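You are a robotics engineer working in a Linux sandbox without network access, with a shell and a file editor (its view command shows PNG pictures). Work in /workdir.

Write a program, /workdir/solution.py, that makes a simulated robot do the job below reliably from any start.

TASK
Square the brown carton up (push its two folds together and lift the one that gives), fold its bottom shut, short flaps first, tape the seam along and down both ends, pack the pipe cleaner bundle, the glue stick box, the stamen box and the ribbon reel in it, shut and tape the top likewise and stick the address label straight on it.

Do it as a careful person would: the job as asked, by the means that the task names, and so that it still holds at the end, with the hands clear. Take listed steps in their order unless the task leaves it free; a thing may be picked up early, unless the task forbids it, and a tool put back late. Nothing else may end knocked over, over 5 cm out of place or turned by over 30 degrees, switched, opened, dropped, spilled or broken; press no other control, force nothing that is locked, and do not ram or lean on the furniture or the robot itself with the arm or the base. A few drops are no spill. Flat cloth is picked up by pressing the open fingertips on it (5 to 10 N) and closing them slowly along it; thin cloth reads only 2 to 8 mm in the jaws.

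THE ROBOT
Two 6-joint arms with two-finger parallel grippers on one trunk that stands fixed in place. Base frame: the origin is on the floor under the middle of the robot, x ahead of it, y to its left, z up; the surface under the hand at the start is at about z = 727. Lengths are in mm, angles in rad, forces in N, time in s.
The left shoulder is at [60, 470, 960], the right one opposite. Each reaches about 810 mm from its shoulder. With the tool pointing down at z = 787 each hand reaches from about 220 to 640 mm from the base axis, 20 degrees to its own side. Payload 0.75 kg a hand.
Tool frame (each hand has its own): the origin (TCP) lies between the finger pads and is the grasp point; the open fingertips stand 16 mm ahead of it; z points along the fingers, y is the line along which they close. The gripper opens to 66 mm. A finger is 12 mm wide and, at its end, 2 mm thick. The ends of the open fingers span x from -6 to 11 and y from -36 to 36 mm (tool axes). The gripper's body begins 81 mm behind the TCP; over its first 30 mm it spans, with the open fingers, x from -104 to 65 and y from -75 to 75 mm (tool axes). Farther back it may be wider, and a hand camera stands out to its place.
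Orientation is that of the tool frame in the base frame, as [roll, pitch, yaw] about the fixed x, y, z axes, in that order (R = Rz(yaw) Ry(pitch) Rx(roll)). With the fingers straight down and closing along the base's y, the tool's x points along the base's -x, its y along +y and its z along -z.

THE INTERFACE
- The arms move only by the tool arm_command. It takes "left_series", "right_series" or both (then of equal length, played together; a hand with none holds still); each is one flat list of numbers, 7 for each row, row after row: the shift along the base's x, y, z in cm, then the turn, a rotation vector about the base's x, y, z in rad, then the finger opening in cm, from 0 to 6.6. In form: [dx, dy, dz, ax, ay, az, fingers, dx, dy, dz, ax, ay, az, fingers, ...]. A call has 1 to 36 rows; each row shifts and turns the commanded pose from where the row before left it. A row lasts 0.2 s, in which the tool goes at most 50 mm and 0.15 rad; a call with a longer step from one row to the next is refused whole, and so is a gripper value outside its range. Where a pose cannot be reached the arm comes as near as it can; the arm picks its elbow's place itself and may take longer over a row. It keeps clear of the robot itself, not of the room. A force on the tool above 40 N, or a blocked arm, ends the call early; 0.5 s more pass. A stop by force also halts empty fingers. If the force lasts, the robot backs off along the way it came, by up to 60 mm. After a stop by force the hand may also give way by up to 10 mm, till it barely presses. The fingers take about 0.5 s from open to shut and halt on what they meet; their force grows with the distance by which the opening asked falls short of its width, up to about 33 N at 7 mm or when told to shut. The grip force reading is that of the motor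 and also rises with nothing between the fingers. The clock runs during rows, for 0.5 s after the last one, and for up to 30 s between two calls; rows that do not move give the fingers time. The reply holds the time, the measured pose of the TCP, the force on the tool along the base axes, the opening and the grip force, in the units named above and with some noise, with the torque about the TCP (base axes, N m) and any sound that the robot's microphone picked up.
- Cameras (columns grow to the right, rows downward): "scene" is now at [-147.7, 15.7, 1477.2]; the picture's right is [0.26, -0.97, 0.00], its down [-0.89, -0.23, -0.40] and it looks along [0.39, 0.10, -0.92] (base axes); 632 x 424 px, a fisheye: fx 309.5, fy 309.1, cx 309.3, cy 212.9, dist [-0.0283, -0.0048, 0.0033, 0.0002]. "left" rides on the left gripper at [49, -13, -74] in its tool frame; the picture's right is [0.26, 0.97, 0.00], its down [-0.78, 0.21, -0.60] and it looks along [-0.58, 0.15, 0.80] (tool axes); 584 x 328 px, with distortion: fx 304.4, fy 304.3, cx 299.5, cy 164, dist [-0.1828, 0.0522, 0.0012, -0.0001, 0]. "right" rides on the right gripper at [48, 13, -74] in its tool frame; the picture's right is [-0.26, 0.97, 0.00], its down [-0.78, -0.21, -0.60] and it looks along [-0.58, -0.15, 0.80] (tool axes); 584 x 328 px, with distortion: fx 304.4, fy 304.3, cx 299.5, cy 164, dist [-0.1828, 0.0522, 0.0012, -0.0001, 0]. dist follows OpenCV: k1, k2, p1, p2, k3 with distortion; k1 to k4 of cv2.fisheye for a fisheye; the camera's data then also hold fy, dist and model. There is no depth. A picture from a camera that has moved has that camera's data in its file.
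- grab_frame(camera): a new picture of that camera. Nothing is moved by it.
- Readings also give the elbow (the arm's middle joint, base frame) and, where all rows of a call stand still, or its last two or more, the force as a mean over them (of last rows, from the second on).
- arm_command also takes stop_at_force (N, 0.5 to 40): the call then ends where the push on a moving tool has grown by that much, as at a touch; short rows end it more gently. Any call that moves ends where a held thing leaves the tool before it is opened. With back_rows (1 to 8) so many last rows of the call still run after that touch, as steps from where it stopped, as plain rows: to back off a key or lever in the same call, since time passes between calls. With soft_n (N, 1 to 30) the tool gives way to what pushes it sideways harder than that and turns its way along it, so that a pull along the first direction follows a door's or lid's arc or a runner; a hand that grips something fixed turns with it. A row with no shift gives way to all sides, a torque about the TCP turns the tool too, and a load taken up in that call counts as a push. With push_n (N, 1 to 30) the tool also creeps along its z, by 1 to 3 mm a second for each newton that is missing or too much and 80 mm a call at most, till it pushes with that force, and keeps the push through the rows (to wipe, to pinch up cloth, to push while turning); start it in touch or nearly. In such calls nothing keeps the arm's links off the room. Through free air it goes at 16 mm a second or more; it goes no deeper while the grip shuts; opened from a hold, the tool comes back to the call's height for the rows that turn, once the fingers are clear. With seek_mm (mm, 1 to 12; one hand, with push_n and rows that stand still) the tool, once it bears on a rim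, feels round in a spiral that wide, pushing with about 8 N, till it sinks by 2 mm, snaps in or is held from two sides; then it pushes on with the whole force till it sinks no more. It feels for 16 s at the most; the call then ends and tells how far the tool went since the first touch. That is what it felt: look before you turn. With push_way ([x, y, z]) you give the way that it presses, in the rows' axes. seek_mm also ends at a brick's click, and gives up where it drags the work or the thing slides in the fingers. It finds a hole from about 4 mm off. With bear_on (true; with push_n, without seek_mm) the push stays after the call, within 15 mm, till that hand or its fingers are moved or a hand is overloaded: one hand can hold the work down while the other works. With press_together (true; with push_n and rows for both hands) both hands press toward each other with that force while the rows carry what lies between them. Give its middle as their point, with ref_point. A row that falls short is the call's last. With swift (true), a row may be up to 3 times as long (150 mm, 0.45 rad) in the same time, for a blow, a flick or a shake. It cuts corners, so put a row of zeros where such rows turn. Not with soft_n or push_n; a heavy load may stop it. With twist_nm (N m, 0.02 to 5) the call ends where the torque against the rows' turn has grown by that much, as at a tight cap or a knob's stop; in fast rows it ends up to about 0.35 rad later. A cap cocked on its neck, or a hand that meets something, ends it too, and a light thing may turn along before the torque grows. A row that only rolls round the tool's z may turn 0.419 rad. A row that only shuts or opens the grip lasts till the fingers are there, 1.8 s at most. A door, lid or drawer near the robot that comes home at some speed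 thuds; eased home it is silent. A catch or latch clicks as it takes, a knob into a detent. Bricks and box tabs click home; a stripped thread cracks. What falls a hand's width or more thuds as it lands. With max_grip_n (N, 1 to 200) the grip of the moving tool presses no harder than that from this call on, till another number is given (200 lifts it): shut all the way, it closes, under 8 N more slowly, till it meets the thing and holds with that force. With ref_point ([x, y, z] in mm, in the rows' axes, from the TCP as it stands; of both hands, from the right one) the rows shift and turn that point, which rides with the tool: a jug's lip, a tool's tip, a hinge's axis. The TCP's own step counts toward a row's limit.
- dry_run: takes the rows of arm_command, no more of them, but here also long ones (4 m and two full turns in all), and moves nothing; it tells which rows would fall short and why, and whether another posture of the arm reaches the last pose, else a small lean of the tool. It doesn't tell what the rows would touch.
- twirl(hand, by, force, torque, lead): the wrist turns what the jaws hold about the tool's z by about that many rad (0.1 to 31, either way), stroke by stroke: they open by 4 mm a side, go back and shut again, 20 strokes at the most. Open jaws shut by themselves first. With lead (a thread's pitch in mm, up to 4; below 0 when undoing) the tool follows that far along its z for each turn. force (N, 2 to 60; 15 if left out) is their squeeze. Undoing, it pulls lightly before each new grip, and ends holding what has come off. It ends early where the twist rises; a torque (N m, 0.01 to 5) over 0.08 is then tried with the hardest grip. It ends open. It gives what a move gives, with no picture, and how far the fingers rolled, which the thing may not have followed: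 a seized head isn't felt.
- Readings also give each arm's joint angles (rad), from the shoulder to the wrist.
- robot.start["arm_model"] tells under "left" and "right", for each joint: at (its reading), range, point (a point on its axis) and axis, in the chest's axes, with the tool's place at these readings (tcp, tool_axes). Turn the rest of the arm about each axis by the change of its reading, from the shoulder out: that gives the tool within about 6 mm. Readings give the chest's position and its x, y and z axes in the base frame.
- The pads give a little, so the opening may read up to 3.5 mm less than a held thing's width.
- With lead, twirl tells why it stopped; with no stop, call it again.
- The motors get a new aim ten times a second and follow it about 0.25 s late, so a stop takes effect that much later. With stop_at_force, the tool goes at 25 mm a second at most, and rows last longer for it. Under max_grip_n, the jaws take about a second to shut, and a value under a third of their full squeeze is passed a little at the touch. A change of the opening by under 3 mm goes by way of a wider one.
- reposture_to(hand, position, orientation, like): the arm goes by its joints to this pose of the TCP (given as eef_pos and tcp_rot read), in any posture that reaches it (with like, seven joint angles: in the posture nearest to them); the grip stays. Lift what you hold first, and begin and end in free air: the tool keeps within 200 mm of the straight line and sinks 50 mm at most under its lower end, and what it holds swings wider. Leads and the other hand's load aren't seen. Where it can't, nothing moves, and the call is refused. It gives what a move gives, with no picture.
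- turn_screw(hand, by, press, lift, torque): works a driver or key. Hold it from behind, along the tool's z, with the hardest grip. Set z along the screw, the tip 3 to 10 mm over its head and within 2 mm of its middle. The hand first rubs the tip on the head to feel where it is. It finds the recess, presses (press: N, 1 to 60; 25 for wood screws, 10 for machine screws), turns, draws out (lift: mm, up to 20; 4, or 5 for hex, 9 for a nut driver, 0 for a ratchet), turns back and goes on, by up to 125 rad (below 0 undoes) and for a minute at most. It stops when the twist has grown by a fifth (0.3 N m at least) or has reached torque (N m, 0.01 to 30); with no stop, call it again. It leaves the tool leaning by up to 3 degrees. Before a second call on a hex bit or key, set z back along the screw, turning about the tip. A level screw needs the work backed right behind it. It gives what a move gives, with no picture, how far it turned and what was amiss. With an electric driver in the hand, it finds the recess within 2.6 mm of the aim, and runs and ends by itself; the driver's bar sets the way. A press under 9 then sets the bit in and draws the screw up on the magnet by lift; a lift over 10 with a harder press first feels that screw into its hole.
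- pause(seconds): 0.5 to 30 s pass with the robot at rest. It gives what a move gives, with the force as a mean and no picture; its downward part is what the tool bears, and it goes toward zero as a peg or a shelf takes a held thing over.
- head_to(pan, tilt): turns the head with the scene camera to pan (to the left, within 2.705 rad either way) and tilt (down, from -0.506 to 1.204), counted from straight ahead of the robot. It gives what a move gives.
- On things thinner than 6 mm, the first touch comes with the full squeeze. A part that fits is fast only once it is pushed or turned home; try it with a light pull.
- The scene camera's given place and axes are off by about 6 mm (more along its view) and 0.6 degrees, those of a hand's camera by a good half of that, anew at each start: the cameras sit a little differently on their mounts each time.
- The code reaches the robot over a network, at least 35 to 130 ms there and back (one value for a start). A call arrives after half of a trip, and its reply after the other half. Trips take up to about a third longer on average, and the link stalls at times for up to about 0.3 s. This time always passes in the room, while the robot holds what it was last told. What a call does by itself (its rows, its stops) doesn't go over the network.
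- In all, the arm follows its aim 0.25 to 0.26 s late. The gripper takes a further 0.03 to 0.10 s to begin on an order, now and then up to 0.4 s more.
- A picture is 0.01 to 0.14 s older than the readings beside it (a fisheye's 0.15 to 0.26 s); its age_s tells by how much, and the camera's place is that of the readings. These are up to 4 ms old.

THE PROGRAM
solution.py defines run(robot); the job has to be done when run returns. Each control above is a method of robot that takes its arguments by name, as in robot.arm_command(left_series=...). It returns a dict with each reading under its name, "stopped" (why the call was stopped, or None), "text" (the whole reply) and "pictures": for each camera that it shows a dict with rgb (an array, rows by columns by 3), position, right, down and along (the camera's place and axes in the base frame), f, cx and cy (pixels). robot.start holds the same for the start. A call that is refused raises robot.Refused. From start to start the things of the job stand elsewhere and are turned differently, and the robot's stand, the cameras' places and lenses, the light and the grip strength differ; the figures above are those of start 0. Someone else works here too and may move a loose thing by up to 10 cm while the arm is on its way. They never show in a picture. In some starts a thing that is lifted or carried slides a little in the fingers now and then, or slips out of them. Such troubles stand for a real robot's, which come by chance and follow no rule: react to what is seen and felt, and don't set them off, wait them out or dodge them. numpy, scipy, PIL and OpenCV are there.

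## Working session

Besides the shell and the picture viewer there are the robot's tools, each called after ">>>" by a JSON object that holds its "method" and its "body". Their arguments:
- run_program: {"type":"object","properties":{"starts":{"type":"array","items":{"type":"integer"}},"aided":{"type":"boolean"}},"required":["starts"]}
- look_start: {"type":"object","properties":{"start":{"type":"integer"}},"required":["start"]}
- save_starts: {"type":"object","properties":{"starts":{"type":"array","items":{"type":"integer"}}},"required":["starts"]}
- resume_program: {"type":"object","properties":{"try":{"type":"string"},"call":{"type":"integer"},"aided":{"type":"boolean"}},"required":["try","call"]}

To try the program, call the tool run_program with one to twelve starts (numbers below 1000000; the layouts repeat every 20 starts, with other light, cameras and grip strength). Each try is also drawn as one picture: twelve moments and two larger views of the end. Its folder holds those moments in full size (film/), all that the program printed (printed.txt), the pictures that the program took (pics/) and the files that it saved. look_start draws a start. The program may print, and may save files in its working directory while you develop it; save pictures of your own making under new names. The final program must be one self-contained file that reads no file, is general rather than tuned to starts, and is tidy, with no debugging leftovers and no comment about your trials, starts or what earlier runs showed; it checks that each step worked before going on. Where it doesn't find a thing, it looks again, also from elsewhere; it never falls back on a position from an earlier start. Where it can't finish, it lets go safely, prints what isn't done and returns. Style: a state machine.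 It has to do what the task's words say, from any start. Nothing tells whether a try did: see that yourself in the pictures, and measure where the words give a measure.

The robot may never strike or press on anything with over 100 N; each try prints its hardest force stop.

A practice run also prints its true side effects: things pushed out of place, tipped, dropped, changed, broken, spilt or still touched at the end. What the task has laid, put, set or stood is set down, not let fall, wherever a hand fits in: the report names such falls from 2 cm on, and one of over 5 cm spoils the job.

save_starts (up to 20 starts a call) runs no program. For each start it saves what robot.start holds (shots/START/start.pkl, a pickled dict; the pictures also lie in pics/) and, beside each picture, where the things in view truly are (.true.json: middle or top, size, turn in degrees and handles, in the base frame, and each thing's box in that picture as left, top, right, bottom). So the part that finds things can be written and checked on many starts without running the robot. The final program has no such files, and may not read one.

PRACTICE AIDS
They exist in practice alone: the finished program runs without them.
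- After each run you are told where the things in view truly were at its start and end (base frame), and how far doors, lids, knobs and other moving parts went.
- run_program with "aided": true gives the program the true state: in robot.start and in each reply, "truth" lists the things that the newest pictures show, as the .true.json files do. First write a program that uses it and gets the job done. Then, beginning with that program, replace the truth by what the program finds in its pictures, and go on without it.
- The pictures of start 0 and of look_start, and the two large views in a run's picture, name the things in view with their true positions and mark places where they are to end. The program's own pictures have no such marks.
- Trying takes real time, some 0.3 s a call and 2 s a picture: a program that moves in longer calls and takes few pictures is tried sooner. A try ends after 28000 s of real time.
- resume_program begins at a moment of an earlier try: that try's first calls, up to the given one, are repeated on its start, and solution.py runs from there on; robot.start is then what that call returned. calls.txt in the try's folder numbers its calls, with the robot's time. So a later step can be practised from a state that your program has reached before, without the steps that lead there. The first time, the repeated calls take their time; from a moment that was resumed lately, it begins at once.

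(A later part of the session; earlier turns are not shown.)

```bash
cd /workdir/dev; cat src/60_tape.py src/80_job.py
```

```text
# ------------------------------------------------------------------ taping

# The gun's frame here has its origin in the middle of the roller.
ROLLER_HEIGHT, ROLLER, HANDLE = 29, 12.5, 22
GUN_GRIP = Pose(vec(-186, 32.3, -7), aim(0, 48, 180))
GUN_WEIGHT, GUN_MIDDLE = 5, vec(-117, 42, 0)
GUN_OUTLINE = np.array([(*corner, z) for z in (-27, 27) for corner in
                        np.vstack([disc(54, -103, 60)[::3], disc(ROLLER)[::5], oblong(130, 22, -228, 32)])])
END_WALL = HALF_LENGTH + CARD / 2 + ROLLER       # the roller's y on an end wall
TAIL = 53                                        # how far down the tape goes there


def swivelled(grip, angle, slide=0):
    """A grip on the gun after that has turned between the pads and slid along its handle."""
    return reach(grip.p + 9 * grip.R[:, 2] + X * slide, ry(-angle) @ grip.R, part=9 * Z)


class Taper:
    """Works the tape gun with the right hand, while the left one holds the carton."""

    def __init__(self, bench):
        self.bench, self.rig = bench, bench.rig
        self.grip = GUN_GRIP
        self.home = None
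        self.track = self.drift = 0      # where the roller is to run across the seam, and how far it strays
        self.widest = HANDLE             # how far the jaws have been prised open

    def hold(self, grip, weight=GUN_WEIGHT):
        self.grip = grip
        outline, middle, roller = ((points - grip.p) @ grip.R for points in (GUN_OUTLINE, GUN_MIDDLE, ZERO))
        self.rig.arms["right"].carry(outline, weight, middle, roller)

    def lying(self, gun, tilt=0, up=0, opening=0):
        """The hand's pose on the gun as it lies, or tilted up on its nose."""
        nose, axes = vec(ROLLER, 0, -ROLLER_HEIGHT), gun.R @ ry(tilt)
        return Pose(gun.p + gun.R @ X * ROLLER + Z * up + axes @ (self.grip.p - nose),
                    axes @ self.grip.R, opening)

    def rolling(self, y, z, lean, x=0):
        """The hand's pose with the roller at a point over the carton's top, and the
        handle leaning ahead from upright."""
        carton = self.bench.carton
        axes = carton.R @ rx(-lean) @ np.column_stack([-Z, -Y, -X])
        return Pose(carton.at(x, y, z + CARD / 2) + axes @ self.grip.p, axes @ self.grip.R, 0)

    def see_gun(self):
        """Settle the gun's place from close by."""
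        bench, gun = self.bench, self.bench.things["tape gun"]
        bench.fly({"right": bench.view_from("right", gun.p + gun.R @ (-170, 45, ROLLER_HEIGHT), 290)})
        close_by = Search(gun.p[:2] + (gun.R @ (-103, 60, 0))[:2], 42, None, 0.55)
        if not bench.spot(gun.name, [self.rig.picture("right")], close_by):
            raise Trouble("the tape gun is no longer where it was")
        return bench.things[gun.name]

    def take(self, gun, grip):
        rig, self.grip = self.rig, grip
        self.bench.fly({"right": self.lying(gun, 0, 70, 44)})
        rig.move({"right": self.lying(gun, 0, 40, 44)}, step=15, trim=True)
        rig.move({"right": self.lying(gun, 0, 0, 44)}, step=8)
        rig.move({"right": self.lying(gun)}, hold=4, max_grip_n=200)
        if not 18 < rig.width("right") < 32:
            raise Trouble("the fingers missed the tape gun's handle")

    def slide(self, gun):
        """Grip the handle in any way that is within reach, and slide the gun toward its
        place as far as the hand can follow."""
        arm, blocks = self.rig.arms["right"], self.bench.blocks(gun.name)
        first, last = (thing.p + thing.R @ GUN_MIDDLE for thing in (gun, self.home))
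        way = [Pose(middle - rz(yaw) @ GUN_MIDDLE, rz(yaw)) for middle, yaw in zip(
            np.linspace(first, last, 25), gun.yaw + np.linspace(0, wrap(self.home.yaw - gun.yaw), 25))]

        def path(grip):
            self.grip = grip
            return list(itertools.takewhile(
                lambda pose: arm.can_reach(pose, shifted(pose, 40 * Z)) and gap(arm.points(pose), blocks) > 3,
                (self.lying(place, 2) for place in way)))

        grips = [Pose(GUN_GRIP.p + (back, 0, abs(lean) / 4), rx(lean) @ aim(0, pitch, roll)) for lean, (back, pitch), roll
                 in itertools.product((0, -15, 15, -28, 28), ((0, 60), (-10, 85), (-50, 110)), (180, 0))]
        grip = max(grips, key=lambda grip: len(path(grip)))
        if len(path(grip)) < 3:
            raise Trouble("the tape gun is out of reach")
        self.take(gun, grip)
        self.rig.move({"right": path(grip)}, step=12, turn=0.06)
        self.rig.release("right", 22)
        self.rig.back_off("right", 70)

    def fetch(self):
        gun, arm = self.see_gun(), self.rig.arms["right"]
        for _ in range(3):
            self.grip = GUN_GRIP
            pose = self.lying(gun, opening=44)
            if arm.can_reach(pose) and gap(arm.points(pose), self.bench.blocks(gun.name)) > 0:
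                break
            self.slide(gun)
            self.bench.look_for(gun.name)
            gun = self.see_gun()
        self.take(gun, GUN_GRIP)
        del self.bench.things[gun.name]
        self.hold(GUN_GRIP)
        self.rig.move({"right": [self.lying(gun, *step) for step in ((12, 0), (25, 0), (25, 25), (45, 60))]}, step=12)

    def put_back(self):
        self.bench.fly({"right": self.lying(self.home, 45, 60)})
        self.rig.move({"right": self.lying(self.home, 0, 30)}, step=15)
        self.rig.move({"right": self.lying(self.home, 0, 3)}, step=4)
        self.hold(self.grip, 1)
        self.rig.move({"right": self.lying(self.home)}, rows=2)
        self.rig.release("right", 22)
        self.bench.things["tape gun"] = self.home
        self.rig.move({"right": self.lying(self.home, 0, 80, None)}, step=20)

    def astride(self, z):
        """The open left hand with a fingertip on each long flap."""
        carton = self.bench.carton
        return reach(carton.at(0, 60, z + CARD / 2), carton.R @ aim(-95, 48), OPEN)

    def aside(self, x, y, z):
        """The shut left hand on the far flap, out of the gun's way."""
        return reach(self.bench.carton.at(x, y, z + CARD / 2), aim(-100, 35, -90), 0)

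    def shut_flaps(self):
        self.bench.fly({"left": self.astride(85)})
        self.rig.move({"left": self.astride(3)}, step=6, push={"left": -12 * Z})
        if self.rig.miss("left")[2] > 9:
            raise Trouble("the flaps do not lie flat")

    def see_roller(self):
        """Show the roller to the left hand's camera, to learn how the gun sits in the jaws."""
        self.rig.move({"right": [self.rolling(y, 35, 0) for y in (-150, -25)]}, step=25, hold=1)
        camera, hand = self.rig.picture("left"), self.rig.arms["right"].pose()
        blue = np.log(camera.rgb[..., 2] + 8)      # the tape has less of it than all behind it
        edges = [(vec(a, -ROLLER, side * 25), Z * side) for a in (4, 0, -4, -8) for side in (1, -1)]
        edges += [(vec(ROLLER - 0.5, -3, z), X) for z in range(-18, 19, 6)]
        points, outward = np.array(edges).transpose(1, 0, 2)

        def agreement(grip):
            inner, outer = (sample(blue, camera.project(
                hand.p + (points + side * np.multiply.outer((0.7, 2, 4), outward) - grip.p) @ grip.R @ hand.R.T))
                for side in (-1, 1))
            return np.tanh(outer - inner).mean()

        grip = max((swivelled(self.grip, angle, slide) for angle, slide
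                    in lattice(np.arange(-5, 22, 0.3), range(-16, 17))), key=agreement)
        self.rig.move({"right": self.rolling(-150, 35, 0)}, step=25)
        if agreement(grip) < 0.35:
            raise Trouble("the tape gun does not sit in the fingers as it should")
        self.hold(grip)

    def roll(self, force, *steps, **options):
        """Lead the roller along the seam, pressing with a force along y and z. Gives what was heard."""
        rig, axes = self.rig, self.bench.carton.R
        rig.heard.clear()
        rig.move({"right": [self.rolling(*step, self.track - self.drift) for step in steps]},
                 push={"right": axes @ vec(0, *force)}, **options)
        self.drift += 0.7 * ((rig.miss("right") @ axes)[0] - self.drift)
        return list(rig.heard)

    def press(self, side, force, z, lean):
        """Lead the roller along an end wall. Its push twists the handle in the jaws, so the hand
        then rolls on by as much as it has given way. Jaws that are prised open also let the gun swivel."""
        rig, arm = self.rig, self.rig.arms["right"]
        heard = self.roll((-side * force, 0), (side * END_WALL, z, lean), step=6, rows=3)
        miss, swept = [rig.miss("right"), arm.goal.R @ np.cross(Z, arm.tip)] @ self.bench.carton.R[:, 1]
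        if HANDLE + 0.5 < rig.width("right") < HANDLE + 8:
            self.hold(self.grip._replace(R=self.grip.R @ rz(np.clip(math.degrees(1.4 * miss / swept), -7, 7))))
        self.track += 4.5 * max(0, rig.width("right") - self.widest)
        self.widest = max(self.widest, rig.width("right"))
        return heard

    def lay_tail(self, side, start, end, lean):
        """Roll along an end wall, again a little to either side if no tape comes off the roll."""
        self.roll((0, 0), (side * (END_WALL + 7), start, lean), step=8, rows=3)
        for aside, force in ((0, 3.8), (10, 4.3), (-20, 4.3)):
            self.track += aside
            for share in (0.4, 0.7, 1, 1, 1):
                self.press(side, share * force, start, lean)
            if any(["rip" in self.press(side, force, z, lean) for z in np.linspace(start, end, 4)[1:]]):
                return True
            self.press(side, 1, end, lean)
        return False

    def tape(self):
        """Roll the tape up one end, along the seam and down the other end, and cut it."""
        rig, roll = self.rig, self.roll
        self.track, self.drift, self.widest = 0, 0, HANDLE + 1.3
        self.bench.fly({"right": self.rolling(-185, 35, 0)})
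        self.shut_flaps()
        self.see_roller()
        straight = self.grip
        roll((0, 0), (-END_WALL - 18, -TAIL, 15), step=20)
        if not self.lay_tail(-1, -TAIL, -3, 15):
            raise Trouble("the tape does not stick to the carton's end")
        self.hold(straight)
        roll((0, 0), (-END_WALL, 0, 15), rows=5)
        roll((0, 0), (-END_WALL, 22, 12), (-82, 22, 10), step=6)
        roll((0, -7), (-87, ROLLER, 10), rows=7)
        if "snap" in roll((1, -7), (0, ROLLER, 10), step=7):
            raise Trouble("the tape has torn")
        rig.move({"left": self.astride(45)}, step=12, push={"left": ZERO})
        rig.move({"left": shifted(self.astride(55), self.bench.carton.R @ (70, 10, 0), 0)})
        rig.travel({"left": self.aside(55, 20, 40)})
        rig.lower("left", self.aside(55, 20, 2), 18)
        self.track += 3
        roll((1, -7), (50, ROLLER, 25), step=8)
        roll((0.5, -6), (94, ROLLER, 40), step=6)
        roll((0, 0), (102, ROLLER, 45), rows=4)
        roll((0, 0), (END_WALL + 6, ROLLER, 55), step=5)
        self.lay_tail(1, -10, -TAIL, 60)
        if "snap" not in self.press(1, 3.5, -TAIL, 35):
            roll((-3, 0), (END_WALL + 6, -TAIL, 20), step=6)
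        self.hold(straight)
        roll((0, 0), (END_WALL + 12, -TAIL, 35), rows=6)
        roll((0, 0), (165, -TAIL, 30), (165, 60, 10), step=20)
        rig.move({"left": self.aside(65, 20, 60)}, step=12, push=RELAXED)
        roll((0, 0), (-190, 80, 0))


# --------------------------------------------------------------- labelling

LABEL_X = 38                                     # the label's place across the carton's top
LABEL_HEADING = -25                              # that of the fingers, from the label's length


class Labeller:
    """Takes the label off its feeder by the end that stands out, and sticks it on."""

    def __init__(self, bench):
        self.bench, self.rig = bench, bench.rig

    def peel(self):
        bench, rig = self.bench, self.rig
        label = bench.things["label"]
        close_by = Search(label.p[:2], 21, (label.yaw - 12, label.yaw + 12), 0.45)
        bench.fly({"left": bench.view_from("left", label.p + 75 * Z, 230)})
        if not bench.spot("label", [rig.picture("left")], close_by):
            raise Trouble("the label is no longer where it was")
        label = bench.things["label"]

        def jaws(x, z, opening):
            return reach(label.p + label.R @ (x, 0, 75 + z), label.R @ aim(LABEL_HEADING, 20, -90), opening)

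        bench.fly({"left": jaws(-85, 25, 30)}, bend=-1)
        rig.move({"left": jaws(-61, 2, 30)}, step=12, trim=True)
        rig.move({"left": jaws(-33, 0, 30)}, step=6)
        rig.move({"left": jaws(-33, 0, 0)}, hold=4, max_grip_n=200)
        rig.move({"left": [jaws(-46, 1, 0), jaws(-76, 3, 0), jaws(-116, 8, 0)]}, step=6)
        rig.move({"left": jaws(-120, 110, 0)}, step=20)
        if bench.spot("label", [rig.picture("scene")], close_by._replace(spread=7, needed=0.7)):
            raise Trouble("the label stayed on its feeder")

    def stick(self):
        rig, carton = self.rig, self.bench.carton

        def jaws(y, z, opening=0):
            return reach(carton.at(LABEL_X, y, z + CARD / 2), carton.R @ aim(LABEL_HEADING - 90, 16, -90), opening)

        def finger(y, z, x=0):
            return reach(carton.at(LABEL_X + x, y, z + CARD / 2), carton.R @ aim(60, 50), 0)

        self.bench.fly({"right": finger(-60, 70)})
        self.bench.fly({"left": jaws(42, 80)}, bend=-1)
        rig.move({"left": jaws(42, 45)}, step=12, trim=True)
        rig.move({"left": jaws(42, 7), "right": finger(-15, 30)}, step=5)
        rig.lower("right", finger(-15, 4), 6)
        rig.move({"left": jaws(42, 11, 10)}, hold=3)
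        rig.move({"left": jaws(80, 11, 10)}, step=5)
        rig.move({"left": jaws(150, 70, 10), "right": finger(-15, 25)}, step=20, push=RELAXED)
        for x, y in ((0, 10), (-15, 35), (15, 35), (15, -20), (-15, -20)):
            rig.move({"right": finger(y, 22, x)}, step=15)
            rig.lower("right", finger(y, 4, x), 6)
            rig.move({"right": finger(y, 22, x)}, step=6, push=RELAXED)

    def see_label(self):
        """By how many degrees the label on the carton is askew."""
        camera = self.bench.see_carton()
        carton = self.bench.carton
        guesses = (Thing("label", at_height(carton.at(LABEL_X + x, 9 + y, 0), carton.place[2] + 90),
                         carton.top[2] + CARD / 2 - 75) for x, y in lattice(*[range(-18, 19, 6)] * 2))
        label = refine(max(guesses, key=lambda guess: guess.match(camera, guess.place, 6)), [camera])
        if label.score < 0.35:
            raise Trouble("the label is not on the carton")
        return abs(wrap(label.yaw - carton.place[2], 90))


# ------------------------------------------------------------------ the job

FOLDING_YAW, TAPING_YAW = 3, 44
# Poses (x, y, z, heading, pitch, roll) that show the table to the hands' cameras in many postures.
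CALIBRATION_VIEWS = {
    "left": [(280, 100, 880, -105, 35, 0), (400, 100, 880, -60, 75, 90), (280, -20, 1000, -30, 35, 180),
             (280, 100, 940, -60, 90, 0), (460, 40, 940, -105, 15, -135), (460, 100, 940, -90, 15, 135),
             (280, 40, 1000, -105, 55, -135), (340, -20, 880, -30, 35, 0)],
    "right": [(460, -360, 880, 105, 75, -45), (340, -300, 880, 90, 90, 45), (280, -300, 1000, 60, 55, 90),
              (400, -420, 940, 90, 15, 135), (460, -420, 880, 30, 35, 180), (460, -300, 940, 90, 15, -135),
              (340, -420, 1000, 60, 35, 180), (460, -300, 880, 30, 90, 90)]}
MOST_FAILURES, MOST_STEPS = 5, 120


class Job:
    """The state machine. Each state is a method that gives the name of the next one.
    After a failure it goes on with self.state, which a state may set for that case."""

    def __init__(self, robot):
        self.rig = Rig(robot)
        self.bench = Bench(self.rig)
        self.handler, self.folder = Handler(self.bench), Folder(self.bench)
        self.taper, self.labeller = Taper(self.bench), Labeller(self.bench)
        self.state = "survey"
        self.done, self.failures = Counter(), Counter()
        self.loose = list(ITEMS)
        self.to_do = ["square the carton up", "shut and tape its bottom", "pack the items",
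                      "shut and tape its top", "stick the label on straight"]

    def run(self):
        for _ in range(MOST_STEPS):
            state = self.state
            if self.attempt(state, lambda: setattr(self, "state", getattr(self, state)())):
                self.done[state] += 1
            else:
                self.failures[state] += 1
                self.let_go()
            if self.state is None or self.failures[state] >= MOST_FAILURES:
                break
        self.attempt("park", self.bench.park)
        print("Not done: " + "; ".join(self.to_do) if self.to_do else "The job is done.")

    def attempt(self, name, action, *arguments):
        try:
            action(*arguments)
        except (Trouble, self.rig.robot.Refused) as trouble:
            print(f"{name}: {trouble}")
            return False
        return True

    def let_go(self):
        """Stop pressing, put back what the hands hold, and draw them away."""
        self.attempt("let go", lambda: self.rig.move({hand: arm.goal for hand, arm in self.rig.arms.items()},
                                                     rows=4, push=RELAXED))
        for hand in HANDS:
            self.attempt("let go", self.free_hand, hand)

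    def free_hand(self, hand):
        arm = self.rig.arms[hand]
        if not arm.loaded or self.rig.width(hand) < 12:
            self.rig.release(hand, 6)
        elif arm.weight < 1:
            self.handler.put_back(hand)
        else:
            self.taper.put_back()
        self.rig.back_off(hand, 50)

    def work_place(self, yaw):
        return vec(360, np.clip(self.bench.things["mat"].place[1] + 30, -200, -155), yaw)

    def survey(self):
        """Look at the table from many postures, to learn where the hands truly are."""
        rig, bench = self.rig, self.bench
        bench.turn_head(*HEAD_POSES[0])
        scene = bench.look_for("mat", "flat carton")
        for name in ("label", *ITEMS):
            bench.spot(name, [scene])
        shots = [Shot("scene", scene, None)]
        for views in zip(*CALIBRATION_VIEWS.values()):
            rig.travel({hand: Pose(vec(*view[:3]), aim(*view[3:]), OPEN)
                        for hand, view in zip(HANDS, views)}, hold=1)
            shots += [Shot(hand, rig.picture(hand), rig.arms[hand].readings) for hand in HANDS]
        if min(calibrate(rig, shots, list(bench.things.values())).values()) < 120:
            raise Trouble("the cameras do not agree on the table")
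        bench.look_for("tape gun", "label")
        self.taper.home = self.taper.see_gun()
        return "make_room"

    def clear(self, camera, zones=()):
        """Move one item that is in the zones, or that no hand could pick up beside the
        open carton. False if none was moved."""
        opened = Carton(self.work_place(FOLDING_YAW), False, {"near": -50, "far": -50})
        work = [Block(self.work_place(yaw), (HALF_WIDTH + 8, HALF_LENGTH + 8), 900)
                for yaw in np.linspace(FOLDING_YAW, TAPING_YAW, 3)]

        def handy(item):
            return gap(item.footprint(), work) > 8 and any(self.handler.grasps(item, opened.blocks(14)))

        return any(self.handler.shift(item.name, camera, zones, handy)
                   for item in map(self.bench.things.get, self.loose)
                   if gap(item.footprint(), zones) < 8 or not handy(item))

    def make_room(self):
        """Drag the flat carton to where both hands reach its folds."""
        camera = self.bench.look_for(*ITEMS)
        place = self.bench.see_flat(camera)
        if self.done["make_room"] > 14:
            return "square"
        drag = self.folder.plan_drag(place) if self.folder.hindrance(place) else None
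        if self.clear(camera, squaring_room(place, dragged(place, *drag) if drag else place)):
            return "make_room"
        if drag:
            self.folder.drag(place, *drag)
            return "make_room"
        return "square"

    def square(self):
        bench = self.bench
        flat = bench.carton is None
        self.state = "make_room" if flat else "check_square"
        tube = Tube(bench.things["flat carton"].place, 2) if flat else bench.carton
        self.folder.square(tube, (0, 1, -1, 2, -2)[self.failures["square"]])
        bench.things.pop("flat carton", None)
        bench.carton = Tube(tube.place, 90)
        return "check_square"

    def check_square(self):
        self.folder.stand_by()
        self.bench.see_tube()
        return "square" if self.bench.carton.angle < (75 if self.done["square"] < 3 else 68) else "stand_up"

    def see_carton(self, swing=0):
        self.folder.stand_by()
        return self.bench.see_carton(swing)

    def stand_up(self):
        """Stand the squared carton up at the work place, its bottom on top. It is held
        lightly as it turns, or it would fold flat again."""
        if self.clear(self.bench.look_for(*ITEMS)):
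            return "stand_up"
        self.folder.stand_by()
        self.bench.see_tube()
        self.folder.carry(Carton(self.work_place(FOLDING_YAW), True), 55, (90, 180),
                          rolling_force=6, offset=28)
        return "check_standing"

    def check_standing(self):
        try:
            self.see_carton()
        except Trouble:
            self.bench.carton = Tube(self.work_place(FOLDING_YAW) - 75 * Y, 90)
            self.state = "check_square"
            raise
        self.to_do.pop(0)
        return "fold_short_flaps"

    def fold_short_flaps(self):
        self.see_carton()
        self.folder.fold_short_flaps()
        return "fold_long_flaps"

    def fold_long_flaps(self):
        self.see_carton(swing=16)
        self.folder.fold_long_flaps()
        return "crease_long_flaps"

    def crease_long_flaps(self):
        self.see_carton(swing=16)
        self.folder.crease_long_flaps()
        return "turn_for_taping"

    def turn_for_taping(self):
        self.see_carton(swing=16)
        carton = self.bench.carton
        goal = Carton(self.work_place(TAPING_YAW), carton.stilts, carton.flaps)
        if (abs(goal.place - carton.place) > (16, 16, 5)).any():
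            self.folder.carry(goal, 8, force=8 if carton.stilts else 10)
        return "fetch_gun"

    def fetch_gun(self):
        if self.failures["fetch_gun"] or "tape gun" not in self.bench.things:
            self.bench.look_for("tape gun")
        self.taper.fetch()
        return "tape"

    def tape(self):
        self.state = "return_gun"
        self.bench.see_carton(swing=8)
        self.taper.tape()
        return "return_gun"

    def return_gun(self):
        """Put the gun back, picking it up again if it has slipped out of the fingers."""
        if self.failures["return_gun"] >= MOST_FAILURES - 2:
            self.state = "check_tape"
        if self.bench.things.get("tape gun") is not self.taper.home:
            if not self.rig.arms["right"].loaded:
                self.bench.look_for("tape gun")
                self.taper.fetch()
            self.taper.put_back()
        return "check_tape"

    def check_tape(self):
        """The tape has to lie along the whole seam and keep the flaps shut."""
        self.folder.stand_by()
        if not self.bench.see_taped():
            self.state = "turn_for_taping"
            raise Trouble("the tape does not cover the seam")
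        self.to_do.pop(0)
        return "turn_over" if self.bench.carton.stilts else "stick_label"

    def turn_over(self):
        self.see_carton()
        carton, place = self.bench.carton, self.work_place(FOLDING_YAW)
        if abs(carton.place[2] - FOLDING_YAW) > 10:
            self.folder.carry(Carton(place, True, carton.flaps), 8)
            return "turn_over"
        self.folder.carry(Carton(place, False), 55, (180, 0))
        return "spread_flaps"

    def spread_flaps(self):
        self.see_carton(swing=16)
        if max(self.bench.carton.flaps[name] for name in LONG_FLAP.values()) < -38 + 4 * self.done["spread_flaps"]:
            return "pack"
        self.folder.spread_long_flaps()
        return "spread_flaps"

    def pack(self):
        """Pack the next item, or have the left hand bring it within the right one's reach."""
        camera = self.bench.look_for(*self.loose)
        self.bench.see_carton()
        for _ in self.loose:
            name = self.loose[0]
            grasp = next(self.handler.packing_grasps(self.bench.things[name]), None)
            if grasp:
                self.state = "check_packed"
                self.handler.pack(name, grasp)
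                return "check_packed"
            if self.handler.shift(name, camera, (), lambda item: any(self.handler.packing_grasps(item, 6))):
                return "pack"
            self.loose.append(self.loose.pop(0))
        raise Trouble("cannot get any item within the right hand's reach")

    def check_packed(self):
        if not self.handler.see_packed(self.loose[:1]):
            self.state = "pack"
            raise Trouble(f"the {self.loose[0]} is not in the carton")
        self.loose.pop(0)
        if self.loose:
            return "pack"
        self.to_do.pop(0)
        return "fold_short_flaps"

    def stick_label(self):
        self.bench.look_for("label")
        self.bench.see_carton()
        self.labeller.peel()
        self.state = "check_label"
        self.labeller.stick()
        return "check_label"

    def check_label(self):
        self.bench.park()
        self.state = "stick_label"
        if self.labeller.see_label() < 10:
            self.to_do.pop(0)
        return None


def run(robot):
    Job(robot).run()
```

```bash
cd /workdir/dev; cat src/40_bench.py src/45_items.py; 
```

```text
# ---------------------------------------------------------------- the bench

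ITEMS = ("pipe cleaner bundle", "glue stick box", "stamen box", "ribbon reel")
HEAD_POSES = ((-0.2, 0.9), (-0.5, 0.85), (0.15, 0.95))
PARKED = {hand: Pose(vec(225, 530 * SIDE[hand], 1050), aim(0, 90), OPEN) for hand in HANDS}
OVERVIEWS = ({"left": (330, 60), "right": (470, -570)}, {"left": (460, 260), "right": (350, -220)})
# The leaflet, which leans back, and the hamper tray, counted from the mat's middle.
BESIDE_THE_MAT = (Block(280 * X, (50, 260), 830), Block(350 * X, (50, 260), 990),
                  Block(vec(-37, 620, 0), (128, 152), 757))
# Where things are looked for (middle, spread, yaws), and the score that counts as found.
Search = namedtuple("Search", "middle spread yaws needed")
SEARCHES = {"mat": Search((400, -230), (130, 220), (-3, 3), 0.05),
            "flat carton": Search((420, -260), (160, 210), (-56, 56), 0.35),
            "tape gun": Search((450, -500), (280, 280), None, 0.48),
            "label": Search((520, 110), (160, 260), (-45, 45), 0.5),
            **dict.fromkeys(ITEMS, Search((420, -100), (240, 520), None, 0.5))}


class Bench:
    """Where things are on the table, and moves that keep clear of them."""

    def __init__(self, rig):
        self.rig = rig
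        self.things = {}
        self.carton = None

    def floor_at(self, point):
        mat = self.things.get("mat")
        return MAT if mat and gap(at_height(point, TABLE)[None], mat.blocks()) < 0 else TABLE

    def blocks(self, *ignored):
        mat = self.things.get("mat")
        found = [Block(ZERO, PLATFORM[-1, :2] + 5, PLATFORM[-1, 2] + 3)]
        found += [Block(at_height(arm.shoulder, yaw), (112, 48), 900)
                  for arm in self.rig.arms.values() for yaw in range(0, 180, 45)]
        if mat:
            found += [block._replace(place=block.place + mat.place) for block in BESIDE_THE_MAT]
        if self.carton and "carton" not in ignored:
            found += self.carton.blocks()
        return found + [block for name, thing in self.things.items()
                        if name not in (*ignored, "mat") for block in thing.blocks()]

    def fly(self, targets, *ignored, bend=1):
        """Bring hands to their poses, high enough over everything on the way."""
        targets = {hand: self.rig.arms[hand].leaned(target) for hand, target in targets.items()}
        blocks, ups, overs = self.blocks(*ignored), {}, {}
        for hand, target in targets.items():
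            arm = self.rig.arms[hand]
            for level in np.arange(TABLE + 35, 1020, 25):
                ups[hand], overs[hand] = (arm.raised(pose, level) for pose in (arm.goal, target))
                if all(gap(arm.points(pose), blocks) > 10
                       for pose in arm.swing(ups[hand], overs[hand], 20, bend)):
                    break
        if any(norm(ups[hand].p - self.rig.arms[hand].goal.p) > 1 for hand in targets):
            self.rig.move(ups, step=25)
        self.rig.travel(overs, bend)
        if any(norm(overs[hand].p - targets[hand].p) > 1 for hand in targets):
            self.rig.move(targets, step=25, trim=True)

    def park(self, *hands):
        away = {hand: PARKED[hand] for hand in hands or HANDS
                if norm(self.rig.arms[hand].goal.p - PARKED[hand].p) > 30
                and not self.rig.arms[hand].loaded}
        if away:
            self.fly(away)

    def turn_head(self, pan, tilt):
        self.rig.take(self.rig.robot.head_to(pan=pan, tilt=tilt))

    def view_from(self, hand, point, distance, heading=None, pitch=55):
        """A pose from which a hand's camera looks down on a point."""
        arm = self.rig.arms[hand]
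        for pitch, roll in ((pitch, 155), (45, 155), (70, 90), (80, 0)):
            pose = reach(point, aim(heading or heading_of(point - arm.shoulder), pitch, roll), OPEN,
                         arm.mount.p + distance * arm.mount.R[:, 2])
            if arm.can_reach(pose):
                return pose
        raise OutOfReach(f"the {hand} camera cannot look at {point.round()}")

    def viewpoints(self):
        """Pictures of the table, from one place after another."""
        self.park()
        yield [self.rig.picture("scene")]
        free = [hand for hand, arm in self.rig.arms.items() if not arm.loaded]
        for points in OVERVIEWS:
            self.fly({hand: self.view_from(hand, vec(*points[hand], TABLE), 400) for hand in free})
            yield [self.rig.picture(hand) for hand in free]
        self.park()
        for pose in HEAD_POSES[1:]:
            self.turn_head(*pose)
            camera = self.rig.picture("scene")
            self.turn_head(*HEAD_POSES[0])
            yield [camera]

    def spot(self, name, cameras, search=None):
        """Find a thing in pictures and note its place. False if it isn't there."""
        search = search or SEARCHES[name]
        rivals = [block for other, thing in self.things.items() if name in ITEMS
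                  and other not in (name, "mat", "flat carton") for block in thing.blocks()]
        thing = find(name, cameras, *search[:3], rivals)
        if name in ITEMS and self.floor_at(thing.p) != thing.floor:
            thing.floor = MAT
            refine(thing, cameras)
        if thing.score > search.needed:
            self.things[name] = thing
        return thing.score > search.needed

    def look_for(self, *names):
        """Find things anew. Gives the first picture taken for it."""
        cameras = []
        for more in self.viewpoints():
            cameras += more
            names = [name for name in names if not self.spot(name, cameras)]
            if not names:
                return cameras[0]
        raise Trouble("cannot find the " + " or the ".join(names))

    def see_flat(self, camera):
        """Settle the flat carton's place by its edges, as its colour is much like the table's."""
        flat = self.things["flat carton"]
        guesses = (flat.place, find(flat.name, [camera], *SEARCHES[flat.name][:3]).place)
        tube = max((Tube(place, 2).fit(camera, 32, 12, 0) for place in guesses), key=lambda tube: tube.score)
        if tube.score < 0.2:
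            raise Trouble("cannot find the flat carton")
        flat.place = tube.place
        return flat.place

    def see_tube(self):
        """Settle the place of the carton on its side, and how far it is opened."""
        camera, place = self.rig.picture("scene"), self.carton.place

        def best(place, angles, spread, turn):
            return max((Tube(place, angle).fit(camera, spread, turn, 0) for angle in angles),
                       key=lambda tube: tube.score)

        for angles, spread, turn in ((range(66, 100, 8), 36, 8), (range(5, 105, 5), 36, 14),
                                     (range(66, 100, 8), 112, 20)):
            tube = best(place, angles, spread, turn)
            tube = best(tube.place, range(tube.angle - 10, tube.angle + 11, 2), 16, 2)
            if tube.score > 0.36:
                break
        if tube.score < 0.27:
            raise Trouble("the carton does not look as it should")
        self.carton = tube

    def see_taped(self):
        """Whether the carton's upper flaps lie shut, with tape along the seam and down both ends."""
        scene = self.rig.picture("scene")
        shut = Carton(self.carton.place, self.carton.stilts, dict.fromkeys(WALLS, 90)).fit(scene, 28, 10, 0)

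        def covered(camera, points):
            red = [sample(camera.tint, camera.project(shut.top + (points + X * x) @ shut.R.T))[:, 0]
                   for x in (-7, 7, -47, 47)]
            return np.mean(np.minimum(*red[:2]) - np.maximum(*red[2:]) > 0.03)

        seam = covered(scene, lattice((0,), range(-95, 96, 10), (CARD / 2,)))
        if seam < 0.4:
            return False
        self.carton = shut
        tail = lattice((0,), (HALF_LENGTH + CARD / 2,), range(-38, -7, 5))
        self.fly({"right": self.view_from("right", shut.at(0, -HALF_LENGTH, -25), 240, shut.place[2] + 50, 15)})
        return min(seam, covered(scene, tail), covered(self.rig.picture("right"), tail * (1, -1, 1))) > 0.85

    def see_carton(self, swing=0):
        """Settle the carton's place, and its flaps within swing, on a new picture."""
        camera = self.rig.picture("scene")
        for spread, turn in ((32, 10), (112, 30)):
            carton = copy.deepcopy(self.carton).fit(camera, spread, turn, swing)
            if carton.score > 0.27:
                self.carton = carton
                return camera
        raise Trouble("the carton does not look as it should")


# ------------------------------------------------------------ loose things

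GRIP_DEPTH = 13
# Sideways leans, the jaws' play and the share off the middle, from the plain grip to the cramped one.
GRIP_STYLES = (((0,), 24, 0), ((0,), 12, 0), ((-13, 13), 24, 0), ((-13, 13), 12, 0), ((0, -13, 13), 12, 0.4))
Grasp = namedtuple("Grasp", "hand pose")
# Each item's place in the carton, and how the hand stands there to fit between the flaps.
Slot = namedtuple("Slot", "x y headings pitch lean")
SLOTS = dict(zip(ITEMS, (Slot(0, -56, (0, 180), 86, -18), Slot(0, 55, (0, 180), 86, 18),
                         Slot(-33, 0, (180,), 78, 0), Slot(33, 0, (0,), 78, 0))))


def grip_pose(item, turn, pitch, lean, play, back):
    """Open jaws across the top of an item, back of its middle by a share of its overlength."""
    length, width, height = item.size
    frame = rz(item.yaw + turn)
    tip = vec(back * (width - length), 0, max(height - GRIP_DEPTH + 6 * cos(pitch), 5 + abs(lean) / 3))
    return reach(item.p + frame @ tip, frame @ rx(lean) @ aim(0, pitch), min(OPEN, width + play))


def hover(pose):
    return shifted(pose, pose.R @ (20, 0, -75))


class Handler:
    """Picks items up and sets them down."""

    def __init__(self, bench):
        self.bench, self.rig = bench, bench.rig
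        self.taken_at = None

    def room(self, hand, pose, blocks, stretch=LONGEST):
        """The room round a hand on its way in to a pose; none if that is out of reach."""
        arm = self.rig.arms[hand]
        if not arm.can_reach(pose, hover(pose), stretch=stretch):
            return 0
        return gap(np.vstack([arm.points(pose), hand_points(hover(pose))]), blocks)

    def grasps(self, item, extra=(), hands=HANDS, pitches=(90, 70, 52, 39, 33), margin=0):
        """The ways to grip an item that leave room round the hand, the best first."""
        blocks = self.bench.blocks(item.name, *["carton"] * bool(extra)) + list(extra)
        for leans, play, back in GRIP_STYLES:
            found = []
            for pitch, hand, lean, turn in itertools.product(pitches, hands, leans,
                                                             range(0, 360, item.shape.period or 15)):
                pose = grip_pose(item, turn, pitch, lean, play, back)
                room = self.room(hand, pose, blocks, LONGEST - 2 * margin)
                if room > 3 + margin:
                    merit = min(room, 12) + pitch / 10 - abs(self.rig.arms[hand].inverse(pose)[5])
                    found.append((merit, Grasp(hand, pose)))
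            yield from (grasp for _, grasp in sorted(found, key=lambda entry: -entry[0]))

    def pick(self, name, grasp):
        """Look at an item from close by and grip it. Gives the item and the hand's pose."""
        hand, planned = grasp.hand, self.bench.things[name]
        self.bench.park(*(other for other in HANDS if other != hand))
        self.bench.fly({hand: hover(grasp.pose)})
        close_by = Search(planned.p[:2], 14, (planned.yaw - 8, planned.yaw + 8), 0.4)
        if not self.bench.spot(name, [self.rig.picture(hand)], close_by):
            raise Trouble(f"the {name} is no longer where it was")
        item = self.bench.things[name]
        if not item.shape.period:
            item.place[2] = planned.yaw
        pose = carried(grasp.pose, planned, item)
        self.rig.move({hand: shifted(pose, -30 * pose.R[:, 2])}, trim=True)
        self.rig.move({hand: pose}, step=10)
        self.rig.move({hand: pose._replace(grip=0)}, hold=6, max_grip_n=18)
        if self.rig.width(hand) < 12:
            raise Trouble(f"the fingers missed the {name}")
        del self.bench.things[name]
        self.rig.arms[hand].carry((item.footprint() - pose.p) @ pose.R, 0.5)
        self.taken_at = pose._replace(grip=0)
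        covered = PLATFORM[-1, 0] + 16 - item.footprint()[:, 0].min()
        if covered > 0:                            # draw it out from under the platform
            self.rig.move({hand: [shifted(pose, (x, 0, 14), 0) for x in (0, covered)]}, step=8)
        return item, self.taken_at

    def put(self, hand, pose):
        """Lower what a hand holds till it is borne, and let go of it."""
        self.rig.lower(hand, shifted(pose, -1.5 * Z))
        self.rig.release(hand, 9)

    def put_back(self, hand):
        self.bench.fly({hand: shifted(self.taken_at, Z * 35)})
        self.put(hand, self.taken_at)

    def free_places(self, item, camera, zones):
        """Places for an item on bare table or mat and outside the zones, the nearest first."""
        blocks = self.bench.blocks(item.name) + list(zones)
        bare = camera.colour("brown orange slate")
        mat = self.bench.things["mat"].blocks()
        places = lattice(range(250, 580, 15), range(-560, 330, 15), (0, 90, 45, -45))
        for place in sorted(places, key=lambda place: norm(place[:2] - item.p[:2]) + abs(place[2]) / 3):
            there = Thing(item.name, place, self.bench.floor_at(place))
            if gap(there.footprint(), blocks) > 22:
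                around = np.vstack([there.footprint(margin) for margin in (-10, 10, 28)])
                unknown = around[gaps(around, blocks + item.blocks() + mat) > 28]
                if not len(unknown) or sample(bare, camera.project(unknown)).mean() > 0.97:
                    yield there

    def shift(self, name, camera, zones, suits):
        """Move an item to the nearest free place that suits. False if there is no way to."""
        item = self.bench.things[name]
        grasps = list(self.grasps(item))
        for there in filter(suits, self.free_places(item, camera, zones) if grasps else ()):
            for grasp, turn in itertools.product(grasps, range(0, 360, item.shape.period or 45)):
                goal = Thing(name, there.place + Z * turn, there.floor)
                if (abs(wrap(goal.yaw - item.yaw)) <= 90
                        and self.room(grasp.hand, carried(grasp.pose, item, goal), self.bench.blocks(name)) > 8):
                    item, pose = self.pick(name, grasp)
                    end = carried(pose, item, goal)
                    self.bench.fly({grasp.hand: shifted(end, Z * 35)})
                    self.put(grasp.hand, end)
                    self.bench.things[name] = goal
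                    self.rig.back_off(grasp.hand, 50)
                    return True
        return False

    def packing_grasps(self, item, margin=0):
        return self.grasps(item, (), ("right",), (SLOTS[item.name].pitch,), margin)

    def stowed(self, item, pose):
        """The pose in which a hand that grips an item like this sets it down in its slot."""
        slot, carton = SLOTS[item.name], self.bench.carton
        turn, lean = heading_of(pose.R[:, 1]) - 90 - item.yaw, math.degrees(math.asin(pose.R[2, 1]))
        tilt, heading = min(((slot.lean - lean * cos(heading), heading) for heading in slot.headings),
                            key=lambda way: round(abs(way[0])))
        floor = MAT + CARD * (2 if slot.y else 1) + item.size[1] / 2 * abs(sin(tilt))
        return carried(pose, item, Pose(at_height(carton.at(slot.x, slot.y, 0), floor),
                                        carton.R @ rx(tilt) @ rz(heading - turn)))

    def pack(self, name, grasp):
        end = self.stowed(*self.pick(name, grasp))
        above = shifted(end, Z * 190)
        self.bench.fly({"right": above})
        self.rig.move({"right": shifted(end, Z * 125)}, step=20, trim=True)
        self.put("right", end)
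        self.rig.move({"right": above._replace(grip=None)}, step=22)

    def see_packed(self, names):
        """Those of the items that show in their slots."""
        carton = self.bench.carton
        self.bench.fly({"right": self.bench.view_from("right", at_height(carton.top, MAT), 330)})
        camera, seen = self.rig.picture("right"), []
        for name in names:
            slot, part = SLOTS[name], SHAPES[name].parts[0]
            around = lattice(range(-24, 25, 4), range(-24, 25, 4), (part.high - 98,)) + (slot.x, slot.y, 0)
            if sample(camera.colour(part.colours), camera.project(carton.top + around @ carton.R.T)).mean() > 0.15:
                seen.append(name)
        return seen
```

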